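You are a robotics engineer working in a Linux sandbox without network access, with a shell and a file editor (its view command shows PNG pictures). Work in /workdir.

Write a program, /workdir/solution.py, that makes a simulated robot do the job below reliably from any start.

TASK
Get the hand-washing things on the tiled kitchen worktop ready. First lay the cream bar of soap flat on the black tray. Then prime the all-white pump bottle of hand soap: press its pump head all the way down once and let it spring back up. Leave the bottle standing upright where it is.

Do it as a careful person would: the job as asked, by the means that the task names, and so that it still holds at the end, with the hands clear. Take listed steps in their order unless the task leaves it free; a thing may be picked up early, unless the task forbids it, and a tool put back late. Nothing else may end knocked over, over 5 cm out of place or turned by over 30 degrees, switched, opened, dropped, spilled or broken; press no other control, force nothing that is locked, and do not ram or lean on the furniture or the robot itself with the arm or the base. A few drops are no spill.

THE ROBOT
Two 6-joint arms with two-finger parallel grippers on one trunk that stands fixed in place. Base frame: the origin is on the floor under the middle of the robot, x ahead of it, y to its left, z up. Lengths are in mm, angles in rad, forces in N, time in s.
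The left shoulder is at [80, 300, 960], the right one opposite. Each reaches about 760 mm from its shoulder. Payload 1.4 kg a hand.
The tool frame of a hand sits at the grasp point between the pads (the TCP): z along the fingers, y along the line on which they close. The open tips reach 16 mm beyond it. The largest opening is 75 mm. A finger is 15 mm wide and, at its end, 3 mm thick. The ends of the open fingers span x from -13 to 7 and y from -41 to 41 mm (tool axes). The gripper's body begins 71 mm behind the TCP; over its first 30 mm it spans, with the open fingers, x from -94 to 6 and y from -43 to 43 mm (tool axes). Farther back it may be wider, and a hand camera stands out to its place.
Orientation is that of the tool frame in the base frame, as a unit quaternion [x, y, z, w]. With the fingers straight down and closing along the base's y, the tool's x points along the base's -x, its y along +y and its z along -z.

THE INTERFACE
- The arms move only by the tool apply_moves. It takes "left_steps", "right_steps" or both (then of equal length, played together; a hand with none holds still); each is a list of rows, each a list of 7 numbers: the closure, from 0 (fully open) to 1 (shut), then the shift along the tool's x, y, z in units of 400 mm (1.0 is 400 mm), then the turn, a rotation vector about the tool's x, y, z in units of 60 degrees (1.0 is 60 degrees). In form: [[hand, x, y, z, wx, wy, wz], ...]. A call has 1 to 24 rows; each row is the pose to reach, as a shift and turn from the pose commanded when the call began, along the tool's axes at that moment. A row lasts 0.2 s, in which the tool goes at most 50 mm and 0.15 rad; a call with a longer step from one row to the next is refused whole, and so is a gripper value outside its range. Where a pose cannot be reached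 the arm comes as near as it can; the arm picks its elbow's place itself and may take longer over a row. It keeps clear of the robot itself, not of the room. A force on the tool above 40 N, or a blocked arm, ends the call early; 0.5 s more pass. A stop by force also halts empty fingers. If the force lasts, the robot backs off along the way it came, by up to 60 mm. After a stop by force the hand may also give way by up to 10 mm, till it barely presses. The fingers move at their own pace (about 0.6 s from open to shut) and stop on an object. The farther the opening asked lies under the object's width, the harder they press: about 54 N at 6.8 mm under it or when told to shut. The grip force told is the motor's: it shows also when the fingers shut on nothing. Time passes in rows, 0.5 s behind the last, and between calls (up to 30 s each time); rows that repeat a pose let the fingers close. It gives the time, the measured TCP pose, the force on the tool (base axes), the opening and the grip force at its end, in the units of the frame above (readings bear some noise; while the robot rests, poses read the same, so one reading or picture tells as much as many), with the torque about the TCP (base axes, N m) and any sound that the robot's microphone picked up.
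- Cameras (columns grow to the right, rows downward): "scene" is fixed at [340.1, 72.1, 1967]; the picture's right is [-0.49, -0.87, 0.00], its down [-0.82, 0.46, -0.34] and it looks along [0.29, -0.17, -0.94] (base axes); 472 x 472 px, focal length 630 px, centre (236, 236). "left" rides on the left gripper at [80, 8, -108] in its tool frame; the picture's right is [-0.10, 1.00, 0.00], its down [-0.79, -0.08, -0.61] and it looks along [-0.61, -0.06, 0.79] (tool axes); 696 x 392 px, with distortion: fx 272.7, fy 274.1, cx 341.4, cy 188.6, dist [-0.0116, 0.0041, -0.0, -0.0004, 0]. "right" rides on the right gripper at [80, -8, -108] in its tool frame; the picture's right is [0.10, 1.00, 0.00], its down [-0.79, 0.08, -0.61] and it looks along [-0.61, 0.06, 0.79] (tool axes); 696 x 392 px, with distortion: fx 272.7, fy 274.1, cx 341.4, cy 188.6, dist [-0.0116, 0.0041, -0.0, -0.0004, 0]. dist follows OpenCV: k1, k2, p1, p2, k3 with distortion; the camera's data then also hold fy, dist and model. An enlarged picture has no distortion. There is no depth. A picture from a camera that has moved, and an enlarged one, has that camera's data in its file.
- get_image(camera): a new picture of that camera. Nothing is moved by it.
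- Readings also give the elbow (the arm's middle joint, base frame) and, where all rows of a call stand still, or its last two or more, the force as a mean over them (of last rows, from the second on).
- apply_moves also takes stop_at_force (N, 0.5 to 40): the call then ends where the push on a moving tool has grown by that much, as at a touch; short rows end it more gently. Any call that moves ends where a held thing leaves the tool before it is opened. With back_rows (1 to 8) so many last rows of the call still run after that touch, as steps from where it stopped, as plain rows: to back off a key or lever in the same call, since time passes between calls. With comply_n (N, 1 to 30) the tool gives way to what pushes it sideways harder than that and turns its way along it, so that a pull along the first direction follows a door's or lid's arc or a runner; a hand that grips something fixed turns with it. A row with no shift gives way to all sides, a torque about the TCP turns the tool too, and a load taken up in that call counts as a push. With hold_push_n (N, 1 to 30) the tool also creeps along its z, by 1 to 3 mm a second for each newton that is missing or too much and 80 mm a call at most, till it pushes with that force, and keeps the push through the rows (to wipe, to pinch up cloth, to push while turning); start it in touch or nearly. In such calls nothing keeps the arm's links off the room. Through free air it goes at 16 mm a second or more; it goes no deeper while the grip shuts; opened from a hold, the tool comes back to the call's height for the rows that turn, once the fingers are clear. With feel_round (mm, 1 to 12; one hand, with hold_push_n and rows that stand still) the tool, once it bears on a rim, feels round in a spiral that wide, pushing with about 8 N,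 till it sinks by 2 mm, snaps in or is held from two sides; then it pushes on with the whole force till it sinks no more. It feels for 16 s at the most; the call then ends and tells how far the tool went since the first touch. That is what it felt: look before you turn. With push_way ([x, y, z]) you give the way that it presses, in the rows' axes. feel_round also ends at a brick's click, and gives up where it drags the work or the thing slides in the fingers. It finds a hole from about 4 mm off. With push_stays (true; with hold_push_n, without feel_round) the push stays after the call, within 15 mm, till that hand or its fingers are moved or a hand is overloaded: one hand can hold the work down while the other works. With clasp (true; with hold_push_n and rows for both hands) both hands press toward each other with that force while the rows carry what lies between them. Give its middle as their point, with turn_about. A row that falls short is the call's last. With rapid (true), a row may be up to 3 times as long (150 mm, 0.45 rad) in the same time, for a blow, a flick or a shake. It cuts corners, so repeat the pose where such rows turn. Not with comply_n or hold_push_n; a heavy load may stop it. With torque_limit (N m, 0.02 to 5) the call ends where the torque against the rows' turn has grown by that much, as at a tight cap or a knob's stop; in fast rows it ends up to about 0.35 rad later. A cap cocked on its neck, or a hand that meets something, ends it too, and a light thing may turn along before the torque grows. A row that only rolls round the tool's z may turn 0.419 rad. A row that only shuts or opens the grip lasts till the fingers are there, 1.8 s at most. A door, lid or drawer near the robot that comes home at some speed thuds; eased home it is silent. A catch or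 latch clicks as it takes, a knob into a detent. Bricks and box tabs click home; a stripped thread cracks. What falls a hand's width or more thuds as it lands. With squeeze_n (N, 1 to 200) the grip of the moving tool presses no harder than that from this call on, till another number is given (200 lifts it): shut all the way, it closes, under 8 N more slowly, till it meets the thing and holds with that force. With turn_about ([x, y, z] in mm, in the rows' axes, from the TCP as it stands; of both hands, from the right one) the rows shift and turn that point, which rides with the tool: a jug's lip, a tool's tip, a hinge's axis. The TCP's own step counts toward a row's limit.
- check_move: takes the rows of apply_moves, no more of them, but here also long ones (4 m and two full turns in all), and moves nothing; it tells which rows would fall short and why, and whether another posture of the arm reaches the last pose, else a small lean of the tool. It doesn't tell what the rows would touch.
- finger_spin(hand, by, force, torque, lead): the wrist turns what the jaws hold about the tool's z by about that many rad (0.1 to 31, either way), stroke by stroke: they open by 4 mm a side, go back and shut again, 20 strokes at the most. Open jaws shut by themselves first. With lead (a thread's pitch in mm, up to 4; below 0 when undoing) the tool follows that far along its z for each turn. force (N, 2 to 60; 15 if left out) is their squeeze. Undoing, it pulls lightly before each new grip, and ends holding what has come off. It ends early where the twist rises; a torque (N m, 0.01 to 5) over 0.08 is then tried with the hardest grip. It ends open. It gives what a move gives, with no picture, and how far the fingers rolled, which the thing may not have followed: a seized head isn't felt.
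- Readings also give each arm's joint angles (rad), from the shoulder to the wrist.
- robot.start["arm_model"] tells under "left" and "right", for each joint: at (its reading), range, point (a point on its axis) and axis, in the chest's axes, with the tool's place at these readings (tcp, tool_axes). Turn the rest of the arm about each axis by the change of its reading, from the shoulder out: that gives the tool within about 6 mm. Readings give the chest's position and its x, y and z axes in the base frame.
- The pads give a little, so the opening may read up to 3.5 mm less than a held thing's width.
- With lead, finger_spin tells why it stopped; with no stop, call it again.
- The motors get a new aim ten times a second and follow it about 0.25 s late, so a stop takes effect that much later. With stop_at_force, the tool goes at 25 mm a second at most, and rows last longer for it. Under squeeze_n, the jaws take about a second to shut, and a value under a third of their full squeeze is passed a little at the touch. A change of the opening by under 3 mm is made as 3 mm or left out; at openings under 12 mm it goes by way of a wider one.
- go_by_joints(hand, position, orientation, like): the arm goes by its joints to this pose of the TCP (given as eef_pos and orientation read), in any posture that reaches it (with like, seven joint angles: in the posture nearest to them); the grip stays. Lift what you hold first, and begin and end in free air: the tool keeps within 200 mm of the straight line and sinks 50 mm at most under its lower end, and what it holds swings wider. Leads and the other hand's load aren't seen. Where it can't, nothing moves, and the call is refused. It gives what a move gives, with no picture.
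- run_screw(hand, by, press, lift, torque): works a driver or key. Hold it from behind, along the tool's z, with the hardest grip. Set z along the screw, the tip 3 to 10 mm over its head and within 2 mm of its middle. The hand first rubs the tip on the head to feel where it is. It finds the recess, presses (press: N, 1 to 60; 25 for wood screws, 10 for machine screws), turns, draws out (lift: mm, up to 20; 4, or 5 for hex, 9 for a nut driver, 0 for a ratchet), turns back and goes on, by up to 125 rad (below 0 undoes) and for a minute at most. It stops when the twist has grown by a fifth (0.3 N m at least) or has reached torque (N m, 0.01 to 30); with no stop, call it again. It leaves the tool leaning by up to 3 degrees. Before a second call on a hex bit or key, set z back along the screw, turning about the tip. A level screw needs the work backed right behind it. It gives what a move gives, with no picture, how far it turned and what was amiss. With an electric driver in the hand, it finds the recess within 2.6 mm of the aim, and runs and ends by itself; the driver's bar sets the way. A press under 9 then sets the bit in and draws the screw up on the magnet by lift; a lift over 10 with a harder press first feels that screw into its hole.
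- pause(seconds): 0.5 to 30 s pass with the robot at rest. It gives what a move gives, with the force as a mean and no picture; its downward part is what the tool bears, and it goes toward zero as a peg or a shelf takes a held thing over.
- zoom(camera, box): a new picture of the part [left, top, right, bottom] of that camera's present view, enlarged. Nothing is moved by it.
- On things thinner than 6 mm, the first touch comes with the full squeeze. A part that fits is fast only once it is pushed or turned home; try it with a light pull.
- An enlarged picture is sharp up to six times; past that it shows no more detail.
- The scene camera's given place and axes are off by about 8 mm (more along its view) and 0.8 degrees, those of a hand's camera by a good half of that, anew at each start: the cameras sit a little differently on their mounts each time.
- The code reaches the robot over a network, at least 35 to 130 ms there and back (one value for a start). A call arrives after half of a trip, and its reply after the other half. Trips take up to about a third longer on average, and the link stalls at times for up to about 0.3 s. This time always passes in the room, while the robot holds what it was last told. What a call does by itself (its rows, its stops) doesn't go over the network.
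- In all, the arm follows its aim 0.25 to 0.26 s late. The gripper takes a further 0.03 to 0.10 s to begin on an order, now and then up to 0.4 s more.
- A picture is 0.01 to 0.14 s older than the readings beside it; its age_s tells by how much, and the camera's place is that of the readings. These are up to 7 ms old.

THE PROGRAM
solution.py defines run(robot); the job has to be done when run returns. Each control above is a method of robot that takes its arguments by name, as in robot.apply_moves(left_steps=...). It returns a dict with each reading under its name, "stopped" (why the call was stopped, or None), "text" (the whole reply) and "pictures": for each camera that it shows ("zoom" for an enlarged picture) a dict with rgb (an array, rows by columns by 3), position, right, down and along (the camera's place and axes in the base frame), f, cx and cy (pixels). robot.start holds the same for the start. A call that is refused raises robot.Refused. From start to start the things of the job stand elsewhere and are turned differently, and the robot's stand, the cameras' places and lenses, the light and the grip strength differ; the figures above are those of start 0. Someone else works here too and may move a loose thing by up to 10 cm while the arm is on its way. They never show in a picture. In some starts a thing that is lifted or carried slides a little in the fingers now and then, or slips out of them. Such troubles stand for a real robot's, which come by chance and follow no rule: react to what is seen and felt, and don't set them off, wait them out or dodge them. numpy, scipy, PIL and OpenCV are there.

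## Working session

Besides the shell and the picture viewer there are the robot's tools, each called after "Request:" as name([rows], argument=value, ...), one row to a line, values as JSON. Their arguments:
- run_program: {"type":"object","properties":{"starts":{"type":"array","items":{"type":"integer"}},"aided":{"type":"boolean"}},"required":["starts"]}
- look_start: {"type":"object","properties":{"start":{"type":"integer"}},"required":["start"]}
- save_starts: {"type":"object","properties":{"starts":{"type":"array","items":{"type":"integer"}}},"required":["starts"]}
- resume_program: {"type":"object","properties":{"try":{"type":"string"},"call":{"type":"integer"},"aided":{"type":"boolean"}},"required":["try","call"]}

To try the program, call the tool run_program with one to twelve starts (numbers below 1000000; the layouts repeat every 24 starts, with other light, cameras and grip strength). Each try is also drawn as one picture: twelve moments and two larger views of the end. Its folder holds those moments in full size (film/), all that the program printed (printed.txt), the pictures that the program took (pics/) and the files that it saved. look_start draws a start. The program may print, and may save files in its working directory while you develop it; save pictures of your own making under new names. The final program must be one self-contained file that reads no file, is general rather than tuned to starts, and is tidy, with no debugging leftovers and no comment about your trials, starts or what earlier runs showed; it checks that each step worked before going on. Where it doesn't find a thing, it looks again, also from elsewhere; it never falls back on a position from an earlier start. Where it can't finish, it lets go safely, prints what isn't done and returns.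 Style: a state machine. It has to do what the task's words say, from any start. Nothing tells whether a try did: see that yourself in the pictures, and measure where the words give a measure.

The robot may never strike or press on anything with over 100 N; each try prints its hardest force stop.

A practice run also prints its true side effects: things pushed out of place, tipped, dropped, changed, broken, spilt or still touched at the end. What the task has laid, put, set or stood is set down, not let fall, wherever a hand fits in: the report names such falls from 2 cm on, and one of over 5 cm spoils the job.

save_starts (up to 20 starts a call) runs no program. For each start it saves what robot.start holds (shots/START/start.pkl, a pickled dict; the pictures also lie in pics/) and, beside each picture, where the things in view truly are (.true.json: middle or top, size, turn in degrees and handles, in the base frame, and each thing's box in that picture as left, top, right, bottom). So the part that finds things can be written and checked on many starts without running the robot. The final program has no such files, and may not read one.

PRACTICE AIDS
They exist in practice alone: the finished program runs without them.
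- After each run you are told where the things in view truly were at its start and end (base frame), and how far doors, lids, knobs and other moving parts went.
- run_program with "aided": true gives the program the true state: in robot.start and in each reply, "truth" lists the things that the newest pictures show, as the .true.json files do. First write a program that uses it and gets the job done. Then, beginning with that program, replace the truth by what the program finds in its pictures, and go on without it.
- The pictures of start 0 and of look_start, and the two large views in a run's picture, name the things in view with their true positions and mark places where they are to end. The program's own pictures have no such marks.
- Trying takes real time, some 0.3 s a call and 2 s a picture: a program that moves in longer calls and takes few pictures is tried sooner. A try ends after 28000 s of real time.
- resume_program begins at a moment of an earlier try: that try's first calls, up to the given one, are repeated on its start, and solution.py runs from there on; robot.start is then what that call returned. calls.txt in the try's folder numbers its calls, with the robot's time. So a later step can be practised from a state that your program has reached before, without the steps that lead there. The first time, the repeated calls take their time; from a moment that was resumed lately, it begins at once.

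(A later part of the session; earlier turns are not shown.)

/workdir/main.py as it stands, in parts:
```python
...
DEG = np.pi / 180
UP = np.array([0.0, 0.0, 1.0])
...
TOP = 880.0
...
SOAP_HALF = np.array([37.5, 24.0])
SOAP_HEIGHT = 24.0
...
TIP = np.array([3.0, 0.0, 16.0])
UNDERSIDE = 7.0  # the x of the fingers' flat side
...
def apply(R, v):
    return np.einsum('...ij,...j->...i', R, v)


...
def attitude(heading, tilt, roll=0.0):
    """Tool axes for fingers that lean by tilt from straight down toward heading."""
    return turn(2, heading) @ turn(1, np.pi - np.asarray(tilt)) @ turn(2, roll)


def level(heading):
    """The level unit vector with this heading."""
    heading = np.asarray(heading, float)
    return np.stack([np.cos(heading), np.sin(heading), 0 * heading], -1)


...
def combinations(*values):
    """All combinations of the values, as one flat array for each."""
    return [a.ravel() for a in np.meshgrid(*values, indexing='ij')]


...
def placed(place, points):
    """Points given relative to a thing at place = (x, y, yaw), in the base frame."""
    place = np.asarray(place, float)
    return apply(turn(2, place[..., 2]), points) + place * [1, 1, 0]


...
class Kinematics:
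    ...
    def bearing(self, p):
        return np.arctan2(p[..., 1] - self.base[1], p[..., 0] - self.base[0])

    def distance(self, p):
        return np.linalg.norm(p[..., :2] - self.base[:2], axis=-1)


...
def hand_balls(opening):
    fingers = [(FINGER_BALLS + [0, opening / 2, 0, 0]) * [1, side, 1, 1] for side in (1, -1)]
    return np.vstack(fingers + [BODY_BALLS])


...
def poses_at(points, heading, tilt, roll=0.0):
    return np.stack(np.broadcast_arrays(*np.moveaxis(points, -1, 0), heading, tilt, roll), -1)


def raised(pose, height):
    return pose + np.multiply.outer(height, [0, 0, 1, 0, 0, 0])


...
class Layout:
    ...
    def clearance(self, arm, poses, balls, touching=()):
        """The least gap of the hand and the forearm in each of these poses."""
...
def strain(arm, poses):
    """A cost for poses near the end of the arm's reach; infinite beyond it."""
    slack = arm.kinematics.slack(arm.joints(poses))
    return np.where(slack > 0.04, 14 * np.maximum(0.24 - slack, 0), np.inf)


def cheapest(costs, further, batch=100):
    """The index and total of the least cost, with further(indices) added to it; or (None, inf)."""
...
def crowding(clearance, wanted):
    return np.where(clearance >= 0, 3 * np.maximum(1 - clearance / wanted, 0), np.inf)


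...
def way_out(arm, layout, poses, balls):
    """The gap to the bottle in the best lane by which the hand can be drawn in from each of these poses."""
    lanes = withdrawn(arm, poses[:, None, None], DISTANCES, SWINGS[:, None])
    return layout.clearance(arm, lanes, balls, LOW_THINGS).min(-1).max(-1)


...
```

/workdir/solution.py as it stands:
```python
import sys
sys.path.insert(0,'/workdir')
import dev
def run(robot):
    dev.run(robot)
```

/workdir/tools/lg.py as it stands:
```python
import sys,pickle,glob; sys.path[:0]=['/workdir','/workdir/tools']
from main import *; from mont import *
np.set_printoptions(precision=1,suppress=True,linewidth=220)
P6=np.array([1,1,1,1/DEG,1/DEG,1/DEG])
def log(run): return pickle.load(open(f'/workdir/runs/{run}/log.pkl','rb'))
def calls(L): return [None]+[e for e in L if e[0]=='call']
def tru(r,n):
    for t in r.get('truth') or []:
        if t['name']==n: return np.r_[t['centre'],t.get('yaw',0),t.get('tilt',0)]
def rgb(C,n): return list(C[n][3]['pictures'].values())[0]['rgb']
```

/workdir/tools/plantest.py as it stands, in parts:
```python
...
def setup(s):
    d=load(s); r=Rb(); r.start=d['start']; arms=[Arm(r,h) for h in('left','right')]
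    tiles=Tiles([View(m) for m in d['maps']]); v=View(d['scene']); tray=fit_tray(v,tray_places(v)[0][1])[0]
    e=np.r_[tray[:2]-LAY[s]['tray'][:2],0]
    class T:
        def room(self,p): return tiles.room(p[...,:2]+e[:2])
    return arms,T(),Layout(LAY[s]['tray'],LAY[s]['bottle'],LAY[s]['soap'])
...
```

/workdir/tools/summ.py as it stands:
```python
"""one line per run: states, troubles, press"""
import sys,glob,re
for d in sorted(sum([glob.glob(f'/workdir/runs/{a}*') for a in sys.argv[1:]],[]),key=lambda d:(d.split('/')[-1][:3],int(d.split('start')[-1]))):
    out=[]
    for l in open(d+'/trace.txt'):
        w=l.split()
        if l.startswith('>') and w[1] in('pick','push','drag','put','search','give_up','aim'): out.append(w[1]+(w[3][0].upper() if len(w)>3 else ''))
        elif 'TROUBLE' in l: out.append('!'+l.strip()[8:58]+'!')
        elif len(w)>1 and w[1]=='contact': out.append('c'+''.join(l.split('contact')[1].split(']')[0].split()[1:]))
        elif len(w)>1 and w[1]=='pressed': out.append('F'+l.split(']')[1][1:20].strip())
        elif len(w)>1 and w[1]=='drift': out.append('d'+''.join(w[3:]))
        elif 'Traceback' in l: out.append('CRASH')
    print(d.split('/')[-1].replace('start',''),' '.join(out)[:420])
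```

Request:
run_program(starts=[8,9,14,11,15,16,17,18,19,21,22], aided=true)

```text
start 8: the program ran to its end; ended at 251 s after 154 calls; force stops 0; side effects: none; picture: runs/043_start8/film.png
truly, at the start (base frame, mm): bar of soap middle [769.0, 171.0, 892.0], turned -94.0 degrees; tea tray top [623.0, -199.0, 886.0], turned -55.0 degrees; hand soap pump middle [648.0, -233.0, 1051.0], slid to -0.0 (shut 0.0, open 13.0); left burner knob middle [507.0, -430.0, 780.0], turned to -0.0 degrees (shut 0.0, open 150.0); lacquer tray middle [623.0, -199.0, 890.0], turned -55.0 degrees; rear burner knob middle [507.0, -430.0, 700.0], turned to 0.0 degrees (shut 0.0, open 150.0); hand soap bottle middle [652.0, -240.0, 957.0], turned -145.0 degrees; chopstick drawer middle [702.0, -61.0, 767.0], slid to 0.0 (shut 0.0, open 400.0); right sink cupboard door middle [523.0, 448.0, 505.0], turned to 0.0 degrees (shut 0.0, open 100.0); fish grill drawer middle [602.0, -655.0, 704.0], slid to 0.0 (shut 0.0, open 320.0)
truly, at the end (base frame, mm): bar of soap middle [606.0, -98.0, 898.0], turned -147.0 degrees; tea tray top [623.0, -199.0, 886.0], turned -55.0 degrees; hand soap pump middle [648.0, -233.0, 1051.0], slid to -0.0 (shut 0.0, open 13.0); left burner knob middle [507.0, -430.0, 780.0], turned to -0.0 degrees (shut 0.0, open 150.0); hand soap bottle middle [652.0, -240.0, 958.0], turned -145.0 degrees; lacquer tray middle [623.0, -199.0, 890.0], turned -55.0 degrees; rear burner knob middle [507.0, -430.0, 700.0], turned to 0.0 degrees (shut 0.0, open 150.0)
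truly, parts that move: hand soap pump slides from 0 (shut) to 13 (open) mm: -0 at the start, -0 to 1.9 on the way, -0 at the end; left burner knob turns from 0 (shut) to 150 (open) degrees: -0 at the start, -0 to -0 on the way, -0 at the end; rear burner knob turns from 0 (shut) to 150 (open) degrees: 0 at the start, 0 to 0 on the way, 0 at the end; chopstick drawer slides from 0 (shut) to 400 (open) mm: 0 at the start, 0 to 0 on the way, 0 at the end; right sink cupboard door turns from 0 (shut) to 100 (open) degrees: 0 at the start, 0 to 0 on the way, 0 at the end; fish grill drawer slides from 0 (shut) to 320 (open) mm: 0 at the start, 0 to 0 on the way, 0 at the end; kitchen tap lever turns from 0 (shut) to 60 (open) degrees: 0 at the start, 0 to 0 on the way, 0 at the end

start 9: the program ran to its end; ended at 173 s after 103 calls; force stops 0; side effects: none; picture: runs/043_start9/film.png
truly, at the start (base frame, mm): bar of soap middle [769.0, -13.0, 892.0], turned -118.0 degrees; hand soap pump middle [645.0, -206.0, 1050.0], slid to -0.0 (shut 0.0, open 13.0); left burner knob middle [507.0, -430.0, 780.0], turned to 0.0 degrees (shut 0.0, open 150.0); rear burner knob middle [507.0, -430.0, 700.0], turned to 0.0 degrees (shut 0.0, open 150.0); lacquer tray middle [644.0, -248.0, 889.0], turned 88.0 degrees; hand soap bottle middle [645.0, -198.0, 957.0], turned -1.0 degrees; chopstick drawer middle [702.0, -61.0, 767.0], slid to 0.0 (shut 0.0, open 400.0); right sink cupboard door middle [523.0, 448.0, 505.0], turned to 0.0 degrees (shut 0.0, open 100.0); fish grill drawer middle [602.0, -655.0, 704.0], slid to 0.0 (shut 0.0, open 320.0)
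truly, at the end (base frame, mm): bar of soap middle [788.0, 15.0, 892.0], turned -131.0 degrees; tea tray top [644.0, -248.0, 885.0], turned 88.0 degrees; hand soap pump middle [645.0, -206.0, 1050.0], slid to -0.0 (shut 0.0, open 13.0); left burner knob middle [507.0, -430.0, 780.0], turned to 0.0 degrees (shut 0.0, open 150.0); lacquer tray middle [644.0, -248.0, 889.0], turned 88.0 degrees; hand soap bottle middle [645.0, -198.0, 957.0], turned -1.0 degrees; rear burner knob middle [507.0, -430.0, 700.0], turned to 0.0 degrees (shut 0.0, open 150.0)
truly, parts that move: hand soap pump slides from 0 (shut) to 13 (open) mm: -0 at the start, -0 to -0 on the way, -0 at the end; left burner knob turns from 0 (shut) to 150 (open) degrees: 0 at the start, 0 to 0 on the way, 0 at the end; rear burner knob turns from 0 (shut) to 150 (open) degrees: 0 at the start, 0 to 0 on the way, 0 at the end; chopstick drawer slides from 0 (shut) to 400 (open) mm: 0 at the start, 0 to 0 on the way, 0 at the end; right sink cupboard door turns from 0 (shut) to 100 (open) degrees: 0 at the start, 0 to 0 on the way, 0 at the end; fish grill drawer slides from 0 (shut) to 320 (open) mm: 0 at the start, 0 to 0 on the way, 0 at the end
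choose: the soap is out of reach
choose: the soap is out of reach
choose: the soap is out of reach
choose: the soap is out of reach
Not done: the soap is not known to lie flat on the tray.
Not done: the pump is not known to be primed.

start 14: the program ran to its end; ended at 519 s after 253 calls; force stops 0; side effects: none; picture: runs/043_start14/film.png
truly, at the start (base frame, mm): bar of soap middle [765.0, 109.0, 892.0], turned -111.0 degrees; tea tray top [699.0, -100.0, 885.0], turned -10.0 degrees; hand soap pump middle [740.0, -107.0, 1050.0], slid to -0.0 (shut 0.0, open 13.0); left burner knob middle [507.0, -430.0, 780.0], turned to 0.0 degrees (shut 0.0, open 150.0); rear burner knob middle [507.0, -430.0, 700.0], turned to -0.0 degrees (shut 0.0, open 150.0); lacquer tray middle [699.0, -100.0, 889.0], turned -10.0 degrees; chopstick drawer middle [702.0, -61.0, 767.0], slid to 0.0 (shut 0.0, open 400.0); hand soap bottle middle [748.0, -108.0, 957.0], turned -100.0 degrees; right sink cupboard door middle [523.0, 448.0, 505.0], turned to 0.0 degrees (shut 0.0, open 100.0); fish grill drawer middle [602.0, -655.0, 704.0], slid to 0.0 (shut 0.0, open 320.0)
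truly, at the end (base frame, mm): bar of soap middle [804.0, 57.0, 892.0], turned -90.0 degrees; tea tray top [699.0, -100.0, 885.0], turned -10.0 degrees; hand soap pump middle [740.0, -107.0, 1050.0], slid to -0.0 (shut 0.0, open 13.0); left burner knob middle [507.0, -430.0, 780.0], turned to 0.0 degrees (shut 0.0, open 150.0); rear burner knob middle [507.0, -430.0, 700.0], turned to -0.0 degrees (shut 0.0, open 150.0); lacquer tray middle [699.0, -100.0, 889.0], turned -10.0 degrees
truly, parts that move: hand soap pump slides from 0 (shut) to 13 (open) mm: -0 at the start, -0 to -0 on the way, -0 at the end; left burner knob turns from 0 (shut) to 150 (open) degrees: 0 at the start, 0 to 0 on the way, 0 at the end; rear burner knob turns from 0 (shut) to 150 (open) degrees: -0 at the start, -0 to -0 on the way, -0 at the end; chopstick drawer slides from 0 (shut) to 400 (open) mm: 0 at the start, 0 to 0 on the way, 0 at the end; right sink cupboard door turns from 0 (shut) to 100 (open) degrees: 0 at the start, 0 to 0 on the way, 0 at the end; fish grill drawer slides from 0 (shut) to 320 (open) mm: 0 at the start, 0 to 0 on the way, 0 at the end
choose: the soap is out of reach
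choose: the soap is out of reach
choose: the soap is out of reach
choose: the soap is out of reach
Not done: the soap is not known to lie flat on the tray.
Not done: the pump is not known to be primed.

start 11: the program ran to its end; ended at 202 s after 136 calls; force stops 0; side effects: none; picture: runs/043_start11/film.png
truly, at the start (base frame, mm): bar of soap middle [679.0, 39.0, 892.0], turned 127.0 degrees; tea tray top [636.0, -213.0, 886.0], turned -6.0 degrees; hand soap pump middle [678.0, -218.0, 1051.0], slid to -0.0 (shut 0.0, open 13.0); left burner knob middle [507.0, -430.0, 780.0], turned to 0.0 degrees (shut 0.0, open 150.0); rear burner knob middle [507.0, -430.0, 700.0], turned to -0.0 degrees (shut 0.0, open 150.0); lacquer tray middle [636.0, -213.0, 890.0], turned -6.0 degrees; hand soap bottle middle [686.0, -219.0, 957.0], turned -96.0 degrees; chopstick drawer middle [702.0, -61.0, 767.0], slid to 0.0 (shut 0.0, open 400.0); right sink cupboard door middle [523.0, 448.0, 505.0], turned to 0.0 degrees (shut 0.0, open 100.0)
truly, at the end (base frame, mm): bar of soap middle [562.0, -157.0, 898.0], turned 176.0 degrees; tea tray top [636.0, -213.0, 886.0], turned -6.0 degrees; hand soap pump middle [678.0, -218.0, 1051.0], slid to -0.0 (shut 0.0, open 13.0); left burner knob middle [507.0, -430.0, 780.0], turned to 0.0 degrees (shut 0.0, open 150.0); lacquer tray middle [636.0, -213.0, 890.0], turned -6.0 degrees; rear burner knob middle [507.0, -430.0, 700.0], turned to -0.0 degrees (shut 0.0, open 150.0); hand soap bottle middle [686.0, -219.0, 957.0], turned -96.0 degrees
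truly, parts that move: hand soap pump slides from 0 (shut) to 13 (open) mm: -0 at the start, -0 to 1.9 on the way, -0 at the end; left burner knob turns from 0 (shut) to 150 (open) degrees: 0 at the start, 0 to 0 on the way, 0 at the end; rear burner knob turns from 0 (shut) to 150 (open) degrees: -0 at the start, -0 to -0 on the way, -0 at the end; chopstick drawer slides from 0 (shut) to 400 (open) mm: 0 at the start, 0 to 0 on the way, 0 at the end; right sink cupboard door turns from 0 (shut) to 100 (open) degrees: 0 at the start, 0 to 0 on the way, 0 at the end

start 15: the program ran to its end; ended at 158 s after 114 calls; force stops 0; side effects: none; picture: runs/043_start15/film.png
truly, at the start (base frame, mm): bar of soap middle [587.0, 75.0, 892.0], turned 114.0 degrees; tea tray top [742.0, -166.0, 885.0], turned 110.0 degrees; hand soap pump middle [728.0, -127.0, 1050.0], slid to -0.0 (shut 0.0, open 13.0); left burner knob middle [507.0, -480.0, 780.0], turned to 0.0 degrees (shut 0.0, open 150.0); rear burner knob middle [507.0, -480.0, 700.0], turned to 0.0 degrees (shut 0.0, open 150.0); lacquer tray middle [742.0, -166.0, 889.0], turned 110.0 degrees; chopstick drawer middle [702.0, -111.0, 767.0], slid to 0.0 (shut 0.0, open 400.0); hand soap bottle middle [725.0, -119.0, 957.0], turned 20.0 degrees; right sink cupboard door middle [523.0, 398.0, 505.0], turned to 0.0 degrees (shut 0.0, open 100.0)
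truly, at the end (base frame, mm): bar of soap middle [728.0, -229.0, 897.0], turned 15.0 degrees; tea tray top [742.0, -166.0, 885.0], turned 110.0 degrees; hand soap pump middle [728.0, -127.0, 1050.0], slid to -0.0 (shut 0.0, open 13.0); left burner knob middle [507.0, -480.0, 780.0], turned to 0.0 degrees (shut 0.0, open 150.0); rear burner knob middle [507.0, -480.0, 700.0], turned to 0.0 degrees (shut 0.0, open 150.0); hand soap bottle middle [725.0, -119.0, 957.0], turned 20.0 degrees; lacquer tray middle [742.0, -166.0, 889.0], turned 110.0 degrees
truly, parts that move: hand soap pump slides from 0 (shut) to 13 (open) mm: -0 at the start, -0 to 0.5 on the way, -0 at the end; left burner knob turns from 0 (shut) to 150 (open) degrees: 0 at the start, 0 to 0 on the way, 0 at the end; rear burner knob turns from 0 (shut) to 150 (open) degrees: 0 at the start, 0 to 0 on the way, 0 at the end; chopstick drawer slides from 0 (shut) to 400 (open) mm: 0 at the start, 0 to 0 on the way, 0 at the end; right sink cupboard door turns from 0 (shut) to 100 (open) degrees: 0 at the start, 0 to 0 on the way, 0 at the end
carry: the right arm stopped in row 13 (right hand): the held thing left the tool; the commanded pose is now the measured one

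start 16: the program ran to its end; ended at 241 s after 158 calls; force stops 0; side effects: none; picture: runs/043_start16/film.png
truly, at the start (base frame, mm): bar of soap middle [623.0, 64.0, 892.0], turned 139.0 degrees; tea tray top [739.0, -241.0, 885.0], turned 87.0 degrees; hand soap pump middle [741.0, -199.0, 1050.0], slid to -0.0 (shut 0.0, open 13.0); left burner knob middle [507.0, -430.0, 780.0], turned to -0.0 degrees (shut 0.0, open 150.0); rear burner knob middle [507.0, -430.0, 700.0], turned to 0.0 degrees (shut 0.0, open 150.0); lacquer tray middle [739.0, -241.0, 889.0], turned 87.0 degrees; hand soap bottle middle [742.0, -191.0, 957.0], turned -3.0 degrees; chopstick drawer middle [702.0, -61.0, 767.0], slid to 0.0 (shut 0.0, open 400.0); right sink cupboard door middle [523.0, 448.0, 505.0], turned to 0.0 degrees (shut 0.0, open 100.0); fish grill drawer middle [602.0, -655.0, 704.0], slid to 0.0 (shut 0.0, open 320.0)
truly, at the end (base frame, mm): bar of soap middle [703.0, -320.0, 897.0], turned 178.0 degrees; tea tray top [739.0, -241.0, 885.0], turned 87.0 degrees; hand soap pump middle [741.0, -199.0, 1050.0], slid to -0.0 (shut 0.0, open 13.0); left burner knob middle [507.0, -430.0, 780.0], turned to -0.0 degrees (shut 0.0, open 150.0); rear burner knob middle [507.0, -430.0, 700.0], turned to 0.0 degrees (shut 0.0, open 150.0); lacquer tray middle [739.0, -241.0, 889.0], turned 87.0 degrees; hand soap bottle middle [742.0, -191.0, 957.0], turned -3.0 degrees
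truly, parts that move: hand soap pump slides from 0 (shut) to 13 (open) mm: -0 at the start, -0 to 1.4 on the way, -0 at the end; left burner knob turns from 0 (shut) to 150 (open) degrees: -0 at the start, -0 to -0 on the way, -0 at the end; rear burner knob turns from 0 (shut) to 150 (open) degrees: 0 at the start, 0 to 0 on the way, 0 at the end; chopstick drawer slides from 0 (shut) to 400 (open) mm: 0 at the start, 0 to 0 on the way, 0 at the end; right sink cupboard door turns from 0 (shut) to 100 (open) degrees: 0 at the start, 0 to 0 on the way, 0 at the end; fish grill drawer slides from 0 (shut) to 320 (open) mm: 0 at the start, 0 to 0 on the way, 0 at the end
pick: the right hand does not hold the soap

start 17: the program ran to its end; ended at 201 s after 132 calls; force stops 0; side effects: none; picture: runs/043_start17/film.png
truly, at the start (base frame, mm): bar of soap middle [576.0, 88.0, 892.0], turned 91.0 degrees; tea tray top [783.0, -122.0, 885.0], turned -117.0 degrees; hand soap pump middle [764.0, -159.0, 1050.0], slid to -0.0 (shut 0.0, open 13.0); left burner knob middle [507.0, -480.0, 780.0], turned to -0.0 degrees (shut 0.0, open 150.0); rear burner knob middle [507.0, -480.0, 700.0], turned to -0.0 degrees (shut 0.0, open 150.0); chopstick drawer middle [702.0, -111.0, 767.0], slid to 0.0 (shut 0.0, open 400.0); hand soap bottle middle [760.0, -166.0, 957.0], turned 153.0 degrees; right sink cupboard door middle [523.0, 398.0, 505.0], turned to 0.0 degrees (shut 0.0, open 100.0); lacquer tray middle [783.0, -122.0, 889.0], turned -117.0 degrees
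truly, at the end (base frame, mm): bar of soap middle [697.0, -195.0, 897.0], turned 149.0 degrees; tea tray top [783.0, -122.0, 885.0], turned -117.0 degrees; hand soap pump middle [764.0, -159.0, 1050.0], slid to -0.0 (shut 0.0, open 13.0); left burner knob middle [507.0, -480.0, 780.0], turned to -0.0 degrees (shut 0.0, open 150.0); rear burner knob middle [507.0, -480.0, 700.0], turned to -0.0 degrees (shut 0.0, open 150.0); hand soap bottle middle [760.0, -166.0, 957.0], turned 153.0 degrees
truly, parts that move: hand soap pump slides from 0 (shut) to 13 (open) mm: -0 at the start, -0 to 1.1 on the way, -0 at the end; left burner knob turns from 0 (shut) to 150 (open) degrees: -0 at the start, -0 to -0 on the way, -0 at the end; rear burner knob turns from 0 (shut) to 150 (open) degrees: -0 at the start, -0 to -0 on the way, -0 at the end; chopstick drawer slides from 0 (shut) to 400 (open) mm: 0 at the start, 0 to 0 on the way, 0 at the end; right sink cupboard door turns from 0 (shut) to 100 (open) degrees: 0 at the start, 0 to 0 on the way, 0 at the end
pick: the right arm stopped in row 4 (right hand): the arm was blocked (hand on something outside); the commanded pose is now the measured one

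start 18: the program ran to its end; ended at 175 s after 124 calls; force stops 0; side effects: none; picture: runs/043_start18/film.png
truly, at the start (base frame, mm): bar of soap middle [627.0, -74.0, 892.0], turned -48.0 degrees; hand soap pump middle [612.0, -279.0, 1051.0], slid to -0.0 (shut 0.0, open 13.0); left burner knob middle [507.0, -430.0, 780.0], turned to 0.0 degrees (shut 0.0, open 150.0); hand soap bottle middle [603.0, -280.0, 958.0], turned 93.0 degrees; rear burner knob middle [507.0, -430.0, 700.0], turned to -0.0 degrees (shut 0.0, open 150.0); lacquer tray middle [653.0, -277.0, 890.0], turned -177.0 degrees; chopstick drawer middle [702.0, -61.0, 767.0], slid to 0.0 (shut 0.0, open 400.0); right sink cupboard door middle [523.0, 448.0, 505.0], turned to 0.0 degrees (shut 0.0, open 100.0); fish grill drawer middle [602.0, -655.0, 704.0], slid to 0.0 (shut 0.0, open 320.0)
truly, at the end (base frame, mm): bar of soap middle [563.0, -229.0, 898.0], turned 7.0 degrees; tea tray top [653.0, -277.0, 886.0], turned -177.0 degrees; hand soap pump middle [612.0, -279.0, 1051.0], slid to -0.0 (shut 0.0, open 13.0); hand soap bottle middle [603.0, -280.0, 958.0], turned 93.0 degrees; left burner knob middle [507.0, -430.0, 780.0], turned to 0.0 degrees (shut 0.0, open 150.0); lacquer tray middle [653.0, -277.0, 890.0], turned -177.0 degrees; rear burner knob middle [507.0, -430.0, 700.0], turned to -0.0 degrees (shut 0.0, open 150.0)
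truly, parts that move: hand soap pump slides from 0 (shut) to 13 (open) mm: -0 at the start, -0 to 2 on the way, -0 at the end; left burner knob turns from 0 (shut) to 150 (open) degrees: 0 at the start, 0 to 0 on the way, 0 at the end; rear burner knob turns from 0 (shut) to 150 (open) degrees: -0 at the start, -0 to -0 on the way, -0 at the end; chopstick drawer slides from 0 (shut) to 400 (open) mm: 0 at the start, 0 to 0 on the way, 0 at the end; right sink cupboard door turns from 0 (shut) to 100 (open) degrees: 0 at the start, 0 to 0 on the way, 0 at the end; fish grill drawer slides from 0 (shut) to 320 (open) mm: 0 at the start, 0 to 0 on the way, 0 at the end

start 19: the program ran to its end; ended at 183 s after 137 calls; force stops 0; side effects: none; picture: runs/043_start19/film.png
truly, at the start (base frame, mm): bar of soap middle [681.0, 184.0, 894.0], turned -147.0 degrees; tea tray top [659.0, -89.0, 886.0], turned 153.0 degrees; hand soap pump middle [622.0, -70.0, 1051.0], slid to -0.0 (shut 0.0, open 13.0); left burner knob middle [507.0, -430.0, 780.0], turned to -0.0 degrees (shut 0.0, open 150.0); rear burner knob middle [507.0, -430.0, 700.0], turned to -0.0 degrees (shut 0.0, open 150.0); hand soap bottle middle [615.0, -67.0, 958.0], turned 63.0 degrees; lacquer tray middle [659.0, -89.0, 890.0], turned 153.0 degrees; chopstick drawer middle [702.0, -61.0, 767.0], slid to 0.0 (shut 0.0, open 400.0); right sink cupboard door middle [523.0, 448.0, 505.0], turned to 0.0 degrees (shut 0.0, open 100.0); fish grill drawer middle [602.0, -655.0, 704.0], slid to 0.0 (shut 0.0, open 320.0)
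truly, at the end (base frame, mm): bar of soap middle [713.0, -147.0, 897.0], turned -147.0 degrees; tea tray top [659.0, -89.0, 886.0], turned 153.0 degrees; hand soap pump middle [622.0, -70.0, 1051.0], slid to -0.0 (shut 0.0, open 13.0); left burner knob middle [507.0, -430.0, 780.0], turned to -0.0 degrees (shut 0.0, open 150.0); rear burner knob middle [507.0, -430.0, 700.0], turned to -0.0 degrees (shut 0.0, open 150.0); hand soap bottle middle [615.0, -67.0, 958.0], turned 63.0 degrees; lacquer tray middle [659.0, -89.0, 890.0], turned 153.0 degrees
truly, parts that move: hand soap pump slides from 0 (shut) to 13 (open) mm: -0 at the start, -0 to 2.2 on the way, -0 at the end; left burner knob turns from 0 (shut) to 150 (open) degrees: -0 at the start, -0 to -0 on the way, -0 at the end; rear burner knob turns from 0 (shut) to 150 (open) degrees: -0 at the start, -0 to -0 on the way, -0 at the end; chopstick drawer slides from 0 (shut) to 400 (open) mm: 0 at the start, 0 to 0 on the way, 0 at the end; right sink cupboard door turns from 0 (shut) to 100 (open) degrees: 0 at the start, 0 to 0 on the way, 0 at the end; fish grill drawer slides from 0 (shut) to 320 (open) mm: 0 at the start, 0 to 0 on the way, 0 at the end

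start 21: the program ran to its end; ended at 178 s after 133 calls; force stops 0; side effects: none; picture: runs/043_start21/film.png
truly, at the start (base frame, mm): bar of soap middle [626.0, 120.0, 892.0], turned -63.0 degrees; tea tray top [633.0, -220.0, 886.0], turned -155.0 degrees; hand soap pump middle [596.0, -238.0, 1051.0], slid to -0.0 (shut 0.0, open 13.0); left burner knob middle [507.0, -430.0, 780.0], turned to -0.0 degrees (shut 0.0, open 150.0); hand soap bottle middle [588.0, -241.0, 958.0], turned 115.0 degrees; lacquer tray middle [633.0, -220.0, 890.0], turned -155.0 degrees; rear burner knob middle [507.0, -430.0, 700.0], turned to 0.0 degrees (shut 0.0, open 150.0); chopstick drawer middle [702.0, -61.0, 767.0], slid to 0.0 (shut 0.0, open 400.0); right sink cupboard door middle [523.0, 448.0, 505.0], turned to 0.0 degrees (shut 0.0, open 100.0); fish grill drawer middle [602.0, -655.0, 704.0], slid to 0.0 (shut 0.0, open 320.0)
truly, at the end (base frame, mm): bar of soap middle [697.0, -153.0, 897.0], turned -19.0 degrees; tea tray top [633.0, -220.0, 886.0], turned -155.0 degrees; hand soap pump middle [596.0, -238.0, 1051.0], slid to -0.0 (shut 0.0, open 13.0); hand soap bottle middle [588.0, -241.0, 958.0], turned 115.0 degrees; left burner knob middle [507.0, -430.0, 780.0], turned to -0.0 degrees (shut 0.0, open 150.0); lacquer tray middle [633.0, -220.0, 890.0], turned -155.0 degrees; rear burner knob middle [507.0, -430.0, 700.0], turned to 0.0 degrees (shut 0.0, open 150.0)
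truly, parts that move: hand soap pump slides from 0 (shut) to 13 (open) mm: -0 at the start, -0 to 1.9 on the way, -0 at the end; left burner knob turns from 0 (shut) to 150 (open) degrees: -0 at the start, -0 to -0 on the way, -0 at the end; rear burner knob turns from 0 (shut) to 150 (open) degrees: 0 at the start, 0 to 0 on the way, 0 at the end; chopstick drawer slides from 0 (shut) to 400 (open) mm: 0 at the start, 0 to 0 on the way, 0 at the end; right sink cupboard door turns from 0 (shut) to 100 (open) degrees: 0 at the start, 0 to 0 on the way, 0 at the end; fish grill drawer slides from 0 (shut) to 320 (open) mm: 0 at the start, 0 to 0 on the way, 0 at the end

start 22: the program ran to its end; ended at 155 s after 105 calls; force stops 0; side effects: none; picture: runs/043_start22/film.png
truly, at the start (base frame, mm): bar of soap middle [688.0, 101.0, 892.0], turned -12.0 degrees; tea tray top [794.0, -136.0, 885.0], turned -77.0 degrees; hand soap pump middle [804.0, -177.0, 1050.0], slid to -0.0 (shut 0.0, open 13.0); left burner knob middle [507.0, -480.0, 780.0], turned to 0.0 degrees (shut 0.0, open 150.0); rear burner knob middle [507.0, -480.0, 700.0], turned to 0.0 degrees (shut 0.0, open 150.0); chopstick drawer middle [702.0, -111.0, 767.0], slid to 0.0 (shut 0.0, open 400.0); right sink cupboard door middle [523.0, 398.0, 505.0], turned to 0.0 degrees (shut 0.0, open 100.0); lacquer tray middle [794.0, -136.0, 889.0], turned -77.0 degrees; hand soap bottle middle [806.0, -185.0, 957.0], turned -166.0 degrees
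truly, at the end (base frame, mm): bar of soap middle [752.0, -108.0, 897.0], turned 13.0 degrees; tea tray top [794.0, -136.0, 885.0], turned -77.0 degrees; hand soap pump middle [804.0, -177.0, 1050.0], slid to -0.0 (shut 0.0, open 13.0); left burner knob middle [507.0, -480.0, 780.0], turned to 0.0 degrees (shut 0.0, open 150.0); rear burner knob middle [507.0, -480.0, 700.0], turned to 0.0 degrees (shut 0.0, open 150.0)
truly, parts that move: hand soap pump slides from 0 (shut) to 13 (open) mm: -0 at the start, -0 to 1.6 on the way, -0 at the end; left burner knob turns from 0 (shut) to 150 (open) degrees: 0 at the start, 0 to 0 on the way, 0 at the end; rear burner knob turns from 0 (shut) to 150 (open) degrees: 0 at the start, 0 to 0 on the way, 0 at the end; chopstick drawer slides from 0 (shut) to 400 (open) mm: 0 at the start, 0 to 0 on the way, 0 at the end; right sink cupboard door turns from 0 (shut) to 100 (open) degrees: 0 at the start, 0 to 0 on the way, 0 at the end
```

```bash
cd /workdir && python3 tools/summ.py 043; for s in 8 9 14 11 15 16 17 18 19 21 22; do echo -n "$s: "; grep -E '^ +[0-9]+ soap ' runs/043_start$s/trace.txt | sed -E 's/^ +[0-9]+ soap //; s/ +/ /g' | tr '\n' ';'; echo; done; cd tools; python3 pushfit.py '043*' 2>&1 | tail -40
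```

```text
043_8 pushL pushL pushL pickR putR aim c2.6,-15.6 F24.28 None d0.1,-0.9]
043_9 pushR pushL !the soap is out of reach! !the soap is out of reach! !the soap is out of reach! !the soap is out of reach! give_up
043_11 pushR pickL putL pickR putR aim c-0.8,-16.9 F24.28 None d-0.3,1.9]
043_14 pushL pushL pushL pushL pushL pushL pushL pushL pushL pushL !the soap is out of reach! !the soap is out of reach! pushL pushL !the soap is out of reach! !the soap is out of reach! give_up
043_15 pickR !the right arm stopped in row 13 (right hand): the ! pickR putR aim c0.6,-8.5 F21.62 None d-0.1,0.1]
043_16 pickL putL pickR !the right hand does not hold the soap! pickL putL pickR putR aim c-1.4,-15.8 F21.79 None d-0.2,0.6]
043_17 pickL putL pickR !the right arm stopped in row 4 (right hand): the a! pickR putR aim c-0.7,-12.1 F19.04 None d-0.0,0.0]
043_18 pickL putL pickR putR aim c0.5,-11.1 F23.8 None d-0.2,-1.9]
043_19 pickL putL pickR putR aim c-0.6,-17.0 F25.0 None d0.1,-0.7]
043_21 pickL putL pickR putR aim c0.4,-15.6 F25.0 None d-0.4,-0.7]
043_22 pickL putL pickR putR aim c0.8,0.1 F17.89 None d-0.3,-0.3]
8: [-0.1 -0.1 -0.4] 0.66 0.89;[-0.2 -1.3 0.9] 0.58 0.82;[-3. -3. -8.6] -0.02 0.0;[-0.8 -0.8 0. ] 0.69 0.57;
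9: [-0. -0. -0.1] 0.81 1.0;[ 0.1 -0. 0. ] 0.84 1.0;
14: [ 0. -0. -0.1] 0.74 1.0;[-0.8 -0.5 -1.8] 0.75 0.73;[-1.1 -0.4 -2.6] 0.72 0.58;[-1.1 0.3 -2.4] 0.76 0.57;[ 0. 0.1 -0.1] 0.77 1.0;[-0.5 -0.6 0.2] 0.73 0.5;[-0.7 -0.5 -1.5] 0.7 0.58;[ 0. 0. -0.2] 0.74 1.0;[-0. -0. 0.] 0.71 1.0;[-0.1 -0.5 0.1] 0.72 1.0;[-0.7 -0.5 -1.1] 0.7 0.66;[ 0. -0.1 0.1] 0.74 1.0;
11: [-0. 0. 0.] 0.7 1.0;[-0. 0.4 -2.4] 0.36 0.73;[-0.5 0.9 -2. ] 0.55 0.46;
15: [ 0.1 0.2 -0.2] 0.76 1.0;[-0.1 -0.5 0.7] 0.66 0.89;
16: [ 3. -1.1 0.3] 0.26 0.79;[-9.4 1.9 15.3] -0.44 0.43;[-0.4 -0.2 1.3] 0.56 0.6;[-0.6 -0.4 0.6] 0.62 0.28;
17: [ 0. 0.2 -0.4] 0.66 0.75;[ 3. 4.2 31.7] -0.23 0.56;[ 0.2 -0. 0.3] 0.79 0.64;
18: [-0.6 0.2 -1.3] 0.66 0.84;[-0.7 0.6 -1.1] 0.7 0.68;
19: [-0.6 -0.2 -0.3] 0.83 0.58;[-0.2 -0.2 0.1] 0.76 1.0;
21: [-1.4 3.3 -0.6] 0.58 1.0;[-1.2 -0.1 -0.3] 0.67 0.74;
22: [-0.6 0.2 -0.3] 0.57 0.52;[-0.5 0.5 0.1] 0.76 0.86;
43_11:38  721 [62. 65.] start [-1.  0. -1.] end [ 2. -3.  4.] real [-44.  83.  -5.] mu.2 [-51.  74.   8.] mu.6 [-49.  76.   8.]
43_14:34  718 [ 70. -90.] start [ 0. -0.  0.] end [-1.  4. -2.] real [-17. -46.  10.] mu.2 [-21. -43.  13.] mu.6 [-35. -42.  17.]
43_14:49  716 [ 68. -80.] start [-1.  0. -1.] end [-1. -3. -1.] real [13. 14. -1.] mu.2 [ 7. 14. -2.] mu.6 [ 7. 14. -2.]
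43_14:65  724 [68. 80.] start [ 0. -0. -2.] end [ 0. -3. -2.] real [ 14.  34. -23.] mu.2 [ 10.  41. -20.] mu.6 [  4.  45. -24.]
43_14:83  728 [68. 80.] start [-0. -0. -2.] end [-1. -4. -3.] real [11. 37.  3.] mu.2 [ 3. 46. -5.] mu.6 [ 3. 46. -5.]
43_14:103 729 [ 70. -90.] start [-1. -0. -0.] end [-0.  1. -2.] real [ -9. -61.  28.] mu.2 [-24. -59.  29.] mu.6 [-29. -59.  32.]
43_14:118 736 [ 68. -80.] start [ 0. -0. -1.] end [-0. -2. -2.] real [11. 21. -7.] mu.2 [ 3. 22. -8.] mu.6 [ 3. 21. -9.]
43_14:136 740 [68. 80.] start [-1. -1. -1.] end [-1. -5. -2.] real [ 11.  24. -15.] mu.2 [  4.  28. -16.] mu.6 [  3.  29. -18.]
43_14:153 746 [ 72. -90.] start [-0. -1. -1.] end [1. 3. 0.] real [ -5. -41.  22.] mu.2 [-17. -39.  22.] mu.6 [-19. -39.  24.]
43_14:170 751 [ 72. -90.] start [-1.  0.  0.] end [1. 5. 0.] real [ -1. -18.   1.] mu.2 [ -4. -16.   5.] mu.6 [ -9. -16.   9.]
43_14:186 755 [ 72. -90.] start [-0.  0. -2.] end [1. 4. 0.] real [ -1. -16.  -1.] mu.2 [ -4. -16.   3.] mu.6 [ -6. -16.   5.]
43_14:212 759 [ 72. -90.] start [ 1.  0. -2.] end [ 0. -4.  5.] real [14. 17.  2.] mu.2 [ 8. 13.  1.] mu.6 [ 8. 15.  2.]
43_8:42   705 [ 72. -90.] start [1. 0. 0.] end [-0.  3.  1.] real [-34. -76.   0.] mu.2 [-34. -74.   3.] mu.6 [-43. -74.  25.]
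43_8:59   692 [ 70. -90.] start [ 0.  2. -0.] end [0. 3. 0.] real [-54. -71.  -4.] mu.2 [-56. -68.  23.] mu.6 [-53. -67.  30.]
43_8:75   669 [ 66. -78.] start [ 1. -1.  2.] end [ 6. -0.  8.] real [-37.  39. -31.] mu.2 [-43.  44. -29.] mu.6 [-41.  44. -30.]
```

```bash
cd /workdir && python3 -c "import mujoco" 2>&1 | tail -1; grep -l -i drag runs/*/trace.txt runs/*/printed.txt 2>/dev/null | head -20; grep -l -i drag *.py tools/*.py old* 2>/dev/null; ls; ls runs | sed 's/_start/ /' | awk '{a[$1]=a[$1]" "$2} END{for(k in a) print k":"a[k]}' | sort | tr '\n' ';' | cut -c1-1500
```

```text
dev.py
tools/summ.py
__pycache__
build.sh
dev.py
exp_look.py
kin.py
main.py
parts
pics
reg.py
runs
shots
solution.py
start0
tools
view
xp.py
003: 0;004: 0;005: 0;006: 0;007: 0 17 22;008: 0;009: 0;010: 0;011: 0;012: 0;013: 0 1 10 11 2 3 4 5 6 7 8 9;014: 12 13 14 15 16 17 18 19 20 21 22 23;015: 0 2;016: 0;017: 0 3;018: 0 2 3;019: 0 2;020: 0;021: 0;022: 0 2 22 5;023: 0;024: 0;025: 0;026: 0;027: 2;028: 2;029: 22 3;030: 22 3;031: 2 26 27 3 50 51 74 75;032: 3;033: 0 14 22 3;034: 18 21 6;035: 0 14 22;036: 0 1 2 3;037: 0 1 2 3 4 5 6 7;038: 14 8 9;039: 10 12 13 14 20 23 6 8;040: 3;041: 19 3 8;042: 19 3 8;043: 11 14 15 16 17 18 19 21 22 8 9;
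```

```bash
cd /workdir && for s in 8 14 9; do echo == $s; ls runs/038_start$s | tr '\n' ' '; grep -v -e settle -e look -e watch runs/038_start$s/trace.txt | cut -c1-170 | tail -14; done; cat tools/pushfit.py
```

```text
== 8
calls.txt film film.png log.pkl pics printed.txt solution.py trace.txt Traceback (most recent call last):
  File "/workdir/dev.py", line 69, in run
    try: (fn or main.run)(spy)
         ~~~~~~~~~~~~~~~~^^^^^
  File "solution.py", line 22, in exp
    arm.rise(raised(arm.pose(),25)); J.retire(); J.survey(); t1=dev.tr(robot,'bar of soap')
                                                 ~~~~~~~~^^
  File "/workdir/dev.py", line 55, in g
    try: r=f(s)
           ~^^^
  File "/workdir/main.py", line 1480, in survey
    raise NotInSight('the soap is not in sight')
main.NotInSight: the soap is not in sight

== 14
calls.txt film film.png log.pkl pics printed.txt solution.py trace.txt    soap [665.1 166.6  53. ] tray [687.5 -99.4 170.9] bottle [ 739.6 -107.2   -8.2] | true [ 678.  169.  892. -127.    0.] [ 699. -100.  889.  -10.    0.] [ 748. -108.  95
M 62 55 3 left True r 624 back 0.0 touch [-3.   2.3 -1. ] tip moved 47 dz -23 soap moved 3 side 0 yaw 0 
   grip 100 left 1 0.0
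    102       [ 0.  -0.1 -0.1] 0.93 0.64
> survey 111  
    115 found [665.6 166.4  53.1] 0.57 1.0
   soap [665.6 166.4  53.1] tray [687.6 -99.4 171. ] bottle [ 739.6 -107.2   81.7] | true [ 679.  168.  892. -127.    0.] [ 699. -100.  889.  -10.    0.] [ 748. -108.  95
M 52 0 3 left True r 620 back 0.0 touch [-3.2  0.9 -1. ] tip moved 50 dz -23 soap moved -1 side -1 yaw 0 
   grip 116 left 1 0.0
    118       [-0.1 -0.  -0.2] 0.93 0.64
> survey 127  
    131 found [666.8 167.3  53.3] 0.54 1.0
   soap [666.8 167.3  53.3] tray [687.5 -99.4 170.9] bottle [ 739.6 -107.2   81.7] | true [ 679.  168.  892. -127.    0.] [ 699. -100.  889.  -10.    0.] [ 748. -108.  95
M 52 0 7 left True r 620 back 0.0 touch [-2.  -0.4 -1.3] tip moved 47 dz -23 soap moved 0 side 0 yaw 0 
== 9
calls.txt film film.png log.pkl pics printed.txt solution.py trace.txt     50       [-0.1 -0.  89.7] 0.91 0.65
    52       [-0.  -0.  89.5] 0.91 0.65
    55       [26.3  8.1 45.7] 0.89 0.63
Traceback (most recent call last):
  File "/workdir/dev.py", line 69, in run
    try: (fn or main.run)(spy)
         ~~~~~~~~~~~~~~~~^^^^^
  File "solution.py", line 16, in exp
  File "/workdir/main.py", line 1706, in approach
    raise Trouble('the tray or the bottle has been moved')
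main.Trouble: the tray or the bottle has been moved

from lg import *
import re,main
def collect(runs):
    out=[]
    for d in sorted(sum([glob.glob(f'/workdir/runs/{r}') for r in runs],[])):
        run=d.split('/')[-1]; L=log(run); C=calls(L)
        idx=[i for i,e in enumerate(L) if e[0]=='state']
        class R: start=[e for e in L if e[0]=='start'][0][1]
        for a,b in zip(idx,idx[1:]):
            if L[a][1]!='push' or L[b][1]!='survey' : continue
            seg=L[a:b]; lay=L[a][3]; first,last=L[a][4]
            looks=[e for e in seg if e[0]=='look']
            if not looks or not looks[-1][3] or first[1]<-400: continue
            lk=looks[-1]; arm=Arm(R,lk[1]); K=arm.kinematics
            sends=[e for e in seg[seg.index(lk) if 0 else [i for i,e in enumerate(seg) if e is lk][0]:] if e[0]=='send']
            p0,R0=K.forward(lk[2]); pt,Rt=tool_frame(lk[7])
            def pose(q):
                p,Rr=K.forward(q); dR=Rt@R0.T; Rr=dR@Rr; p=pt+(p-p0)
                return np.r_[p+Rr@TIP,np.arctan2(Rr[1,2],Rr[0,2]),np.arccos(-Rr[2,2]),np.arctan2(Rr[2,1],-Rr[2,0])]
            ends=[pose(e[5]) for e in sends]; j=min(range(len(ends)),key=lambda j:np.linalg.norm((ends[j]-last)[:2])+abs(ends[j][2]-last[2])/2-0.3*j)
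            if j==0: continue
            def T(n0,step):
                for n in range(n0,0 if step<0 else len(C),step):
                    t=tru(C[n][3],'bar of soap')
                    if t is not None: return t
            t00,t0,t1=T(L[a][2],-1),T(lk[6]+1,-1),T(L[b][2]+1,1)
            if t1 is None or np.linalg.norm(t00[:2]-t0[:2])>3 or t1[4]>5: continue
            after=lay.soap+np.r_[t1[:2]-t0[:2],half_turns((t1[3]-t0[3])*DEG)]
            out.append(dict(id=f'{run[1:3]}_{run.split("start")[1]}:{L[a][2]}',soap=lay.soap,after=after,first=first,last=last,a=ends[j-1],b=ends[j],r=K.distance(lay.soap)))
    return out
def predict(o,mu):
    n=np.linalg.norm((o['b']-o['a'])[:2]); w=(o['b']-o['a'])[None,:2]/max(n,1e-6); mid=o['a'].copy(); mid[2:]=(o['a'][2:]+o['b'][2:])/2
    ce,ra=footprint(mid[None]); return slide(o['soap'],ce,ra,w,mu,max(int(round(n/PUSH_STEP)),1))[0,-1]
if __name__=='__main__':
    D=collect(sys.argv[1:]); pickle.dump(D,open('pushset.pkl','wb')); S=np.array([1,1,1/DEG]); np.set_printoptions(precision=0)
    for o in [o for o in D if o['r']<760]:
        print(o['id'].ljust(9),'%.0f'%o['r'],o['first'][4:]/DEG,'start',(o['a']-o['first'])[:3],'end',(o['b']-o['last'])[:3],'real',(o['after']-o['soap'])*S,'mu.2',(predict(o,0.2)-o['soap'])*S,'mu.6',(predict(o,0.6)-o['soap'])*S)
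```

```bash
cd /workdir && sed -n 5,40p runs/038_start14/solution.py | cut -c1-230; grep -h '^M ' runs/038_start*/trace.txt; grep -h '   soap' runs/038_start8/trace.txt runs/038_start14/trace.txt | cut -c1-36,95-140
```

```text
def exp(robot):
    J=Job(robot); J.prepare(); J.survey(); J.calibrate(); J.survey()
    for tilt,roll,F,beyond in (72,85,2.5,0),(72,85,4,0),(72,85,8,0),(62,55,3,0),(52,0,3,0),(52,0,7,0):
        L=J.layout; arm=min(J.arms,key=lambda a:a.kinematics.distance(L.soap)); K=arm.kinematics; J.arm=arm
        b=K.bearing(L.soap); u=level(b); best=None
        for back in np.arange(-beyond,30,2.):
            for sg in(1,-1):
                pose=np.r_[L.soap[:2]-back*u[:2],TOP+SOAP_HEIGHT+2,b,tilt*DEG,sg*roll*DEG]
                if best is None and np.isfinite(strain(arm,raised(pose,10))) and L.clearance(arm,pose,hand_balls(0),['soap'])>0 and outside(local(L.soap,pose),SOAP_HALF,SOAP_CORNER)<-7: best=pose,back
        if best is None: dev.say('M',tilt,roll,F,'no pose'); continue
        pose,back=best; t0=dev.tr(robot,'bar of soap')
        arm.grip(1); J.approach(withdrawn(arm,raised(pose,25),K.distance(pose)-10,0)); ok=arm.look(J.tiles)[1]
        arm.move(raised(pose,10),stride=8); arm.settle(raised(pose,10))
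        r=arm.readings(pose); arm.follow([r+K.give(r,-2.0)],8); z=arm.pose()-pose; pose[2]+=z[2]; arm.picture()
        n=14; ps=pose-np.linspace(0,40,n+1)[1:,None]*np.r_[u,0,0,0]; ps=np.r_[[pose]*4,ps,[ps[-1]]*6]
        Fs=np.r_[np.linspace(2,F,5)[1:],[F]*n,F,F,np.linspace(F,2,5)[1:]]
        g=arm.readings(ps); st=arm.send(g+K.give(g,-Fs)); end=arm.pose()-pose; arm.picture()
        arm.rise(raised(arm.pose(),25)); J.retire(); J.survey(); t1=dev.tr(robot,'bar of soap')
        dev.say('M',tilt,roll,F,arm.hand,ok,'r %.0f back'%K.distance(pose),back,'touch',z[:3],'tip moved %.0f dz %.0f'%(-end[:3]@u,end[2]),'soap moved %.0f side %.0f yaw %.0f'%(-(t1-t0)[:3]@u,np.cross(u,(t1-t0)[:3])[2],(t1-t0)[3])
def run(robot):
    dev.run(robot,exp)
M 72 85 2.5 left True r 719 back 0.0 touch [-2.8 -0.  -3.7] tip moved 37 dz 2 soap moved 93 side 36 yaw -14 
M 72 85 4 left True r 627 back 0.0 touch [-2.3  0.9 -3. ] tip moved 45 dz -19 soap moved 2 side 1 yaw 0 
M 72 85 8 left True r 625 back 0.0 touch [-2.   0.7 -2.9] tip moved 44 dz -17 soap moved 2 side -1 yaw -2 
M 62 55 3 left True r 624 back 0.0 touch [-3.   2.3 -1. ] tip moved 47 dz -23 soap moved 3 side 0 yaw 0 
M 52 0 3 left True r 620 back 0.0 touch [-3.2  0.9 -1. ] tip moved 50 dz -23 soap moved -1 side -1 yaw 0 
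M 52 0 7 left True r 620 back 0.0 touch [-2.  -0.4 -1.3] tip moved 47 dz -23 soap moved 0 side 0 yaw 0 
M 72 85 2.5 left True r 704 back 0.0 touch [-2.  -0.4 -2.2] tip moved 43 dz -19 soap moved 2 side -0 yaw 0 
M 72 85 4 left True r 703 back 0.0 touch [-1.4  0.8 -1.5] tip moved 44 dz -19 soap moved 7 side -0 yaw 0 
   soap [751.1 163.5  86.4] tray [ 6769. 171. 892. -94.   0.] [ 623. -199.  890.  
   soap [751.1 163.5  86.5] tray [ 6769. 171. 892. -94.   0.] [ 623. -199.  890.  
   soap [749.6 163.9  86.6] tray [ 6767. 171. 892. -94.   0.] [ 623. -199.  890.  
   soap [743.1 163.1  86.9] tray [ 6760. 172. 892. -94.   0.] [ 623. -199.  890.  
   soap [753.8 109.7  66.5] tray [685.  109.  892. -111.    0.] [ 699. -100.  889.
   soap [753.8 109.7  66.5] tray [685.  109.  892. -111.    0.] [ 699. -100.  889.
   soap [673.1 169.1  55.2] tray [685.  168.  892. -125.    0.] [ 699. -100.  889.
   soap [671.3 169.   54.5] tray [683.  169.  892. -125.    0.] [ 699. -100.  889.
   soap [669.9 169.1  52.8] tray [681.  168.  892. -127.    0.] [ 699. -100.  889.
   soap [665.1 166.6  53. ] tray [688.  169.  892. -127.    0.] [ 699. -100.  889.
   soap [665.6 166.4  53.1] tray [689.  168.  892. -127.    0.] [ 699. -100.  889.
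   soap [666.8 167.3  53.3] tray [689.  168.  892. -127.    0.] [ 699. -100.  889.
```

```bash
cd /workdir && cat > drag.py <<'E'
from main import *
def plan_drag(arm, layout, length=80, tilts=np.arange(52,73,2)):
    soap=layout.soap; K=arm.kinematics
    half=SOAP_HALF-7.5
    rim=np.array([[*(sign*half*np.where(np.arange(2)==axis,1,u)),0,*(sign*np.eye(3)[axis])] for axis in (0,1) for sign in (1,-1)
                  for u in np.arange(-(half[1-axis]-9),half[1-axis]-8.9,(half[1-axis]-9)/(3 if axis==0 else 7))/half[1-axis]])
    points,normals=placed(soap,rim[:,:3])+(TOP+SOAP_HEIGHT)*UP,placed(soap*[0,0,1],rim[:,3:])
    k,swing,tilt,roll,beyond=combinations(range(len(rim)),np.arange(-21,22,7)*DEG,tilts*DEG,np.radians([-84,-70,-50,50,70,84]),[16,12,8])
    heading=K.bearing(soap)+swing; R=attitude(heading,tilt,roll); side=np.sign(roll)
    contact=np.c_[np.full(len(k),UNDERSIDE),-side*(1.4+0.17*beyond),TIP[2]-beyond]
    contact[:,1]=np.abs(contact[:,1])*-np.sign(R[:,2,1])
    poses=poses_at(points[k]+apply(R,TIP-contact),heading,tilt,roll)
    edge=apply(R,np.c_[0*k,-0.17*np.sign(contact[:,1]),1+0*k])
    slope=-edge[:,2]; way=-level(K.bearing(soap))
    facing=-(normals[k]@way); aside=np.abs(np.cross(way,points[k]-soap*[1,1,0])[:,2])
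    costs=np.where((facing>0.45)&((normals[k]*edge).sum(1)>0.45),(np.maximum(0.33-slope,0)/0.08)**2+3*(1-facing)+(aside/15)**2+((16-beyond)/4)**2+strain(arm,poses),np.inf)
    balls=hand_balls(0)
    def further(j):
        w=poses[j]+np.multiply.outer(np.linspace(0,length,5),np.r_[way,0,0,0])[:,None]
        c=crowding(layout.clearance(arm,raised(w,-4),balls,['soap']).min(0),6); f=np.isfinite(c)
        c[f]+=crowding(way_out(arm,layout,raised(poses[j][f],20),balls),8)
        return c
    b,c=cheapest(costs,further)
    if b is None: return None,None,None,c,''
    return poses[b],way,contact[b],c,'slope %.0f facing %.2f aside %.0f beyond %d swing %.0f r %.0f'%(slope[b]/DEG,facing[b],aside[b],beyond[b],swing[b]/DEG,K.distance(poses[b]))
E
cd tools && python3 - <<'E'
from plantest import *
from drag import plan_drag
for s in (8,14,9,11,10):
    arms,tiles,L=setup(s)
    for a in arms:
        t=time.time(); p,w,c,cost,txt=plan_drag(a,L); print(s,a.hand,None if p is None else p*P6,'%.1f'%cost,txt,'%.1fs'%(time.time()-t))
E
```

```text
8 left [799. 160. 902. -24.  66.  84.] 1.4 slope 14 facing 0.99 aside 2 beyond 16 swing -14 r 752 0.2s
8 right None inf  0.1s
14 left [797. 106. 902.  -1.  68. -84.] 3.6 slope 12 facing 0.99 aside 2 beyond 16 swing 14 r 762 0.2s
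14 right None inf  0.1s
9 left None inf  0.1s
9 right None inf  0.1s
11 left [719.  17. 900. -23.  60. -84.] 0.7 slope 20 facing 0.86 aside 9 beyond 16 swing 0 r 718 0.2s
11 right [704.  60. 900.  43.  62. -84.] 0.0 slope 18 facing 0.99 aside 1 beyond 16 swing 14 r 737 0.2s
10 left [729.  58. 900.   0.  60. -84.] 1.2 slope 20 facing 0.61 aside 0 beyond 16 swing 21 r 712 0.2s
10 right [719.  73. 902.  16.  66.  84.] 2.4 slope 14 facing 1.00 aside 1 beyond 16 swing -14 r 757 0.2s
```

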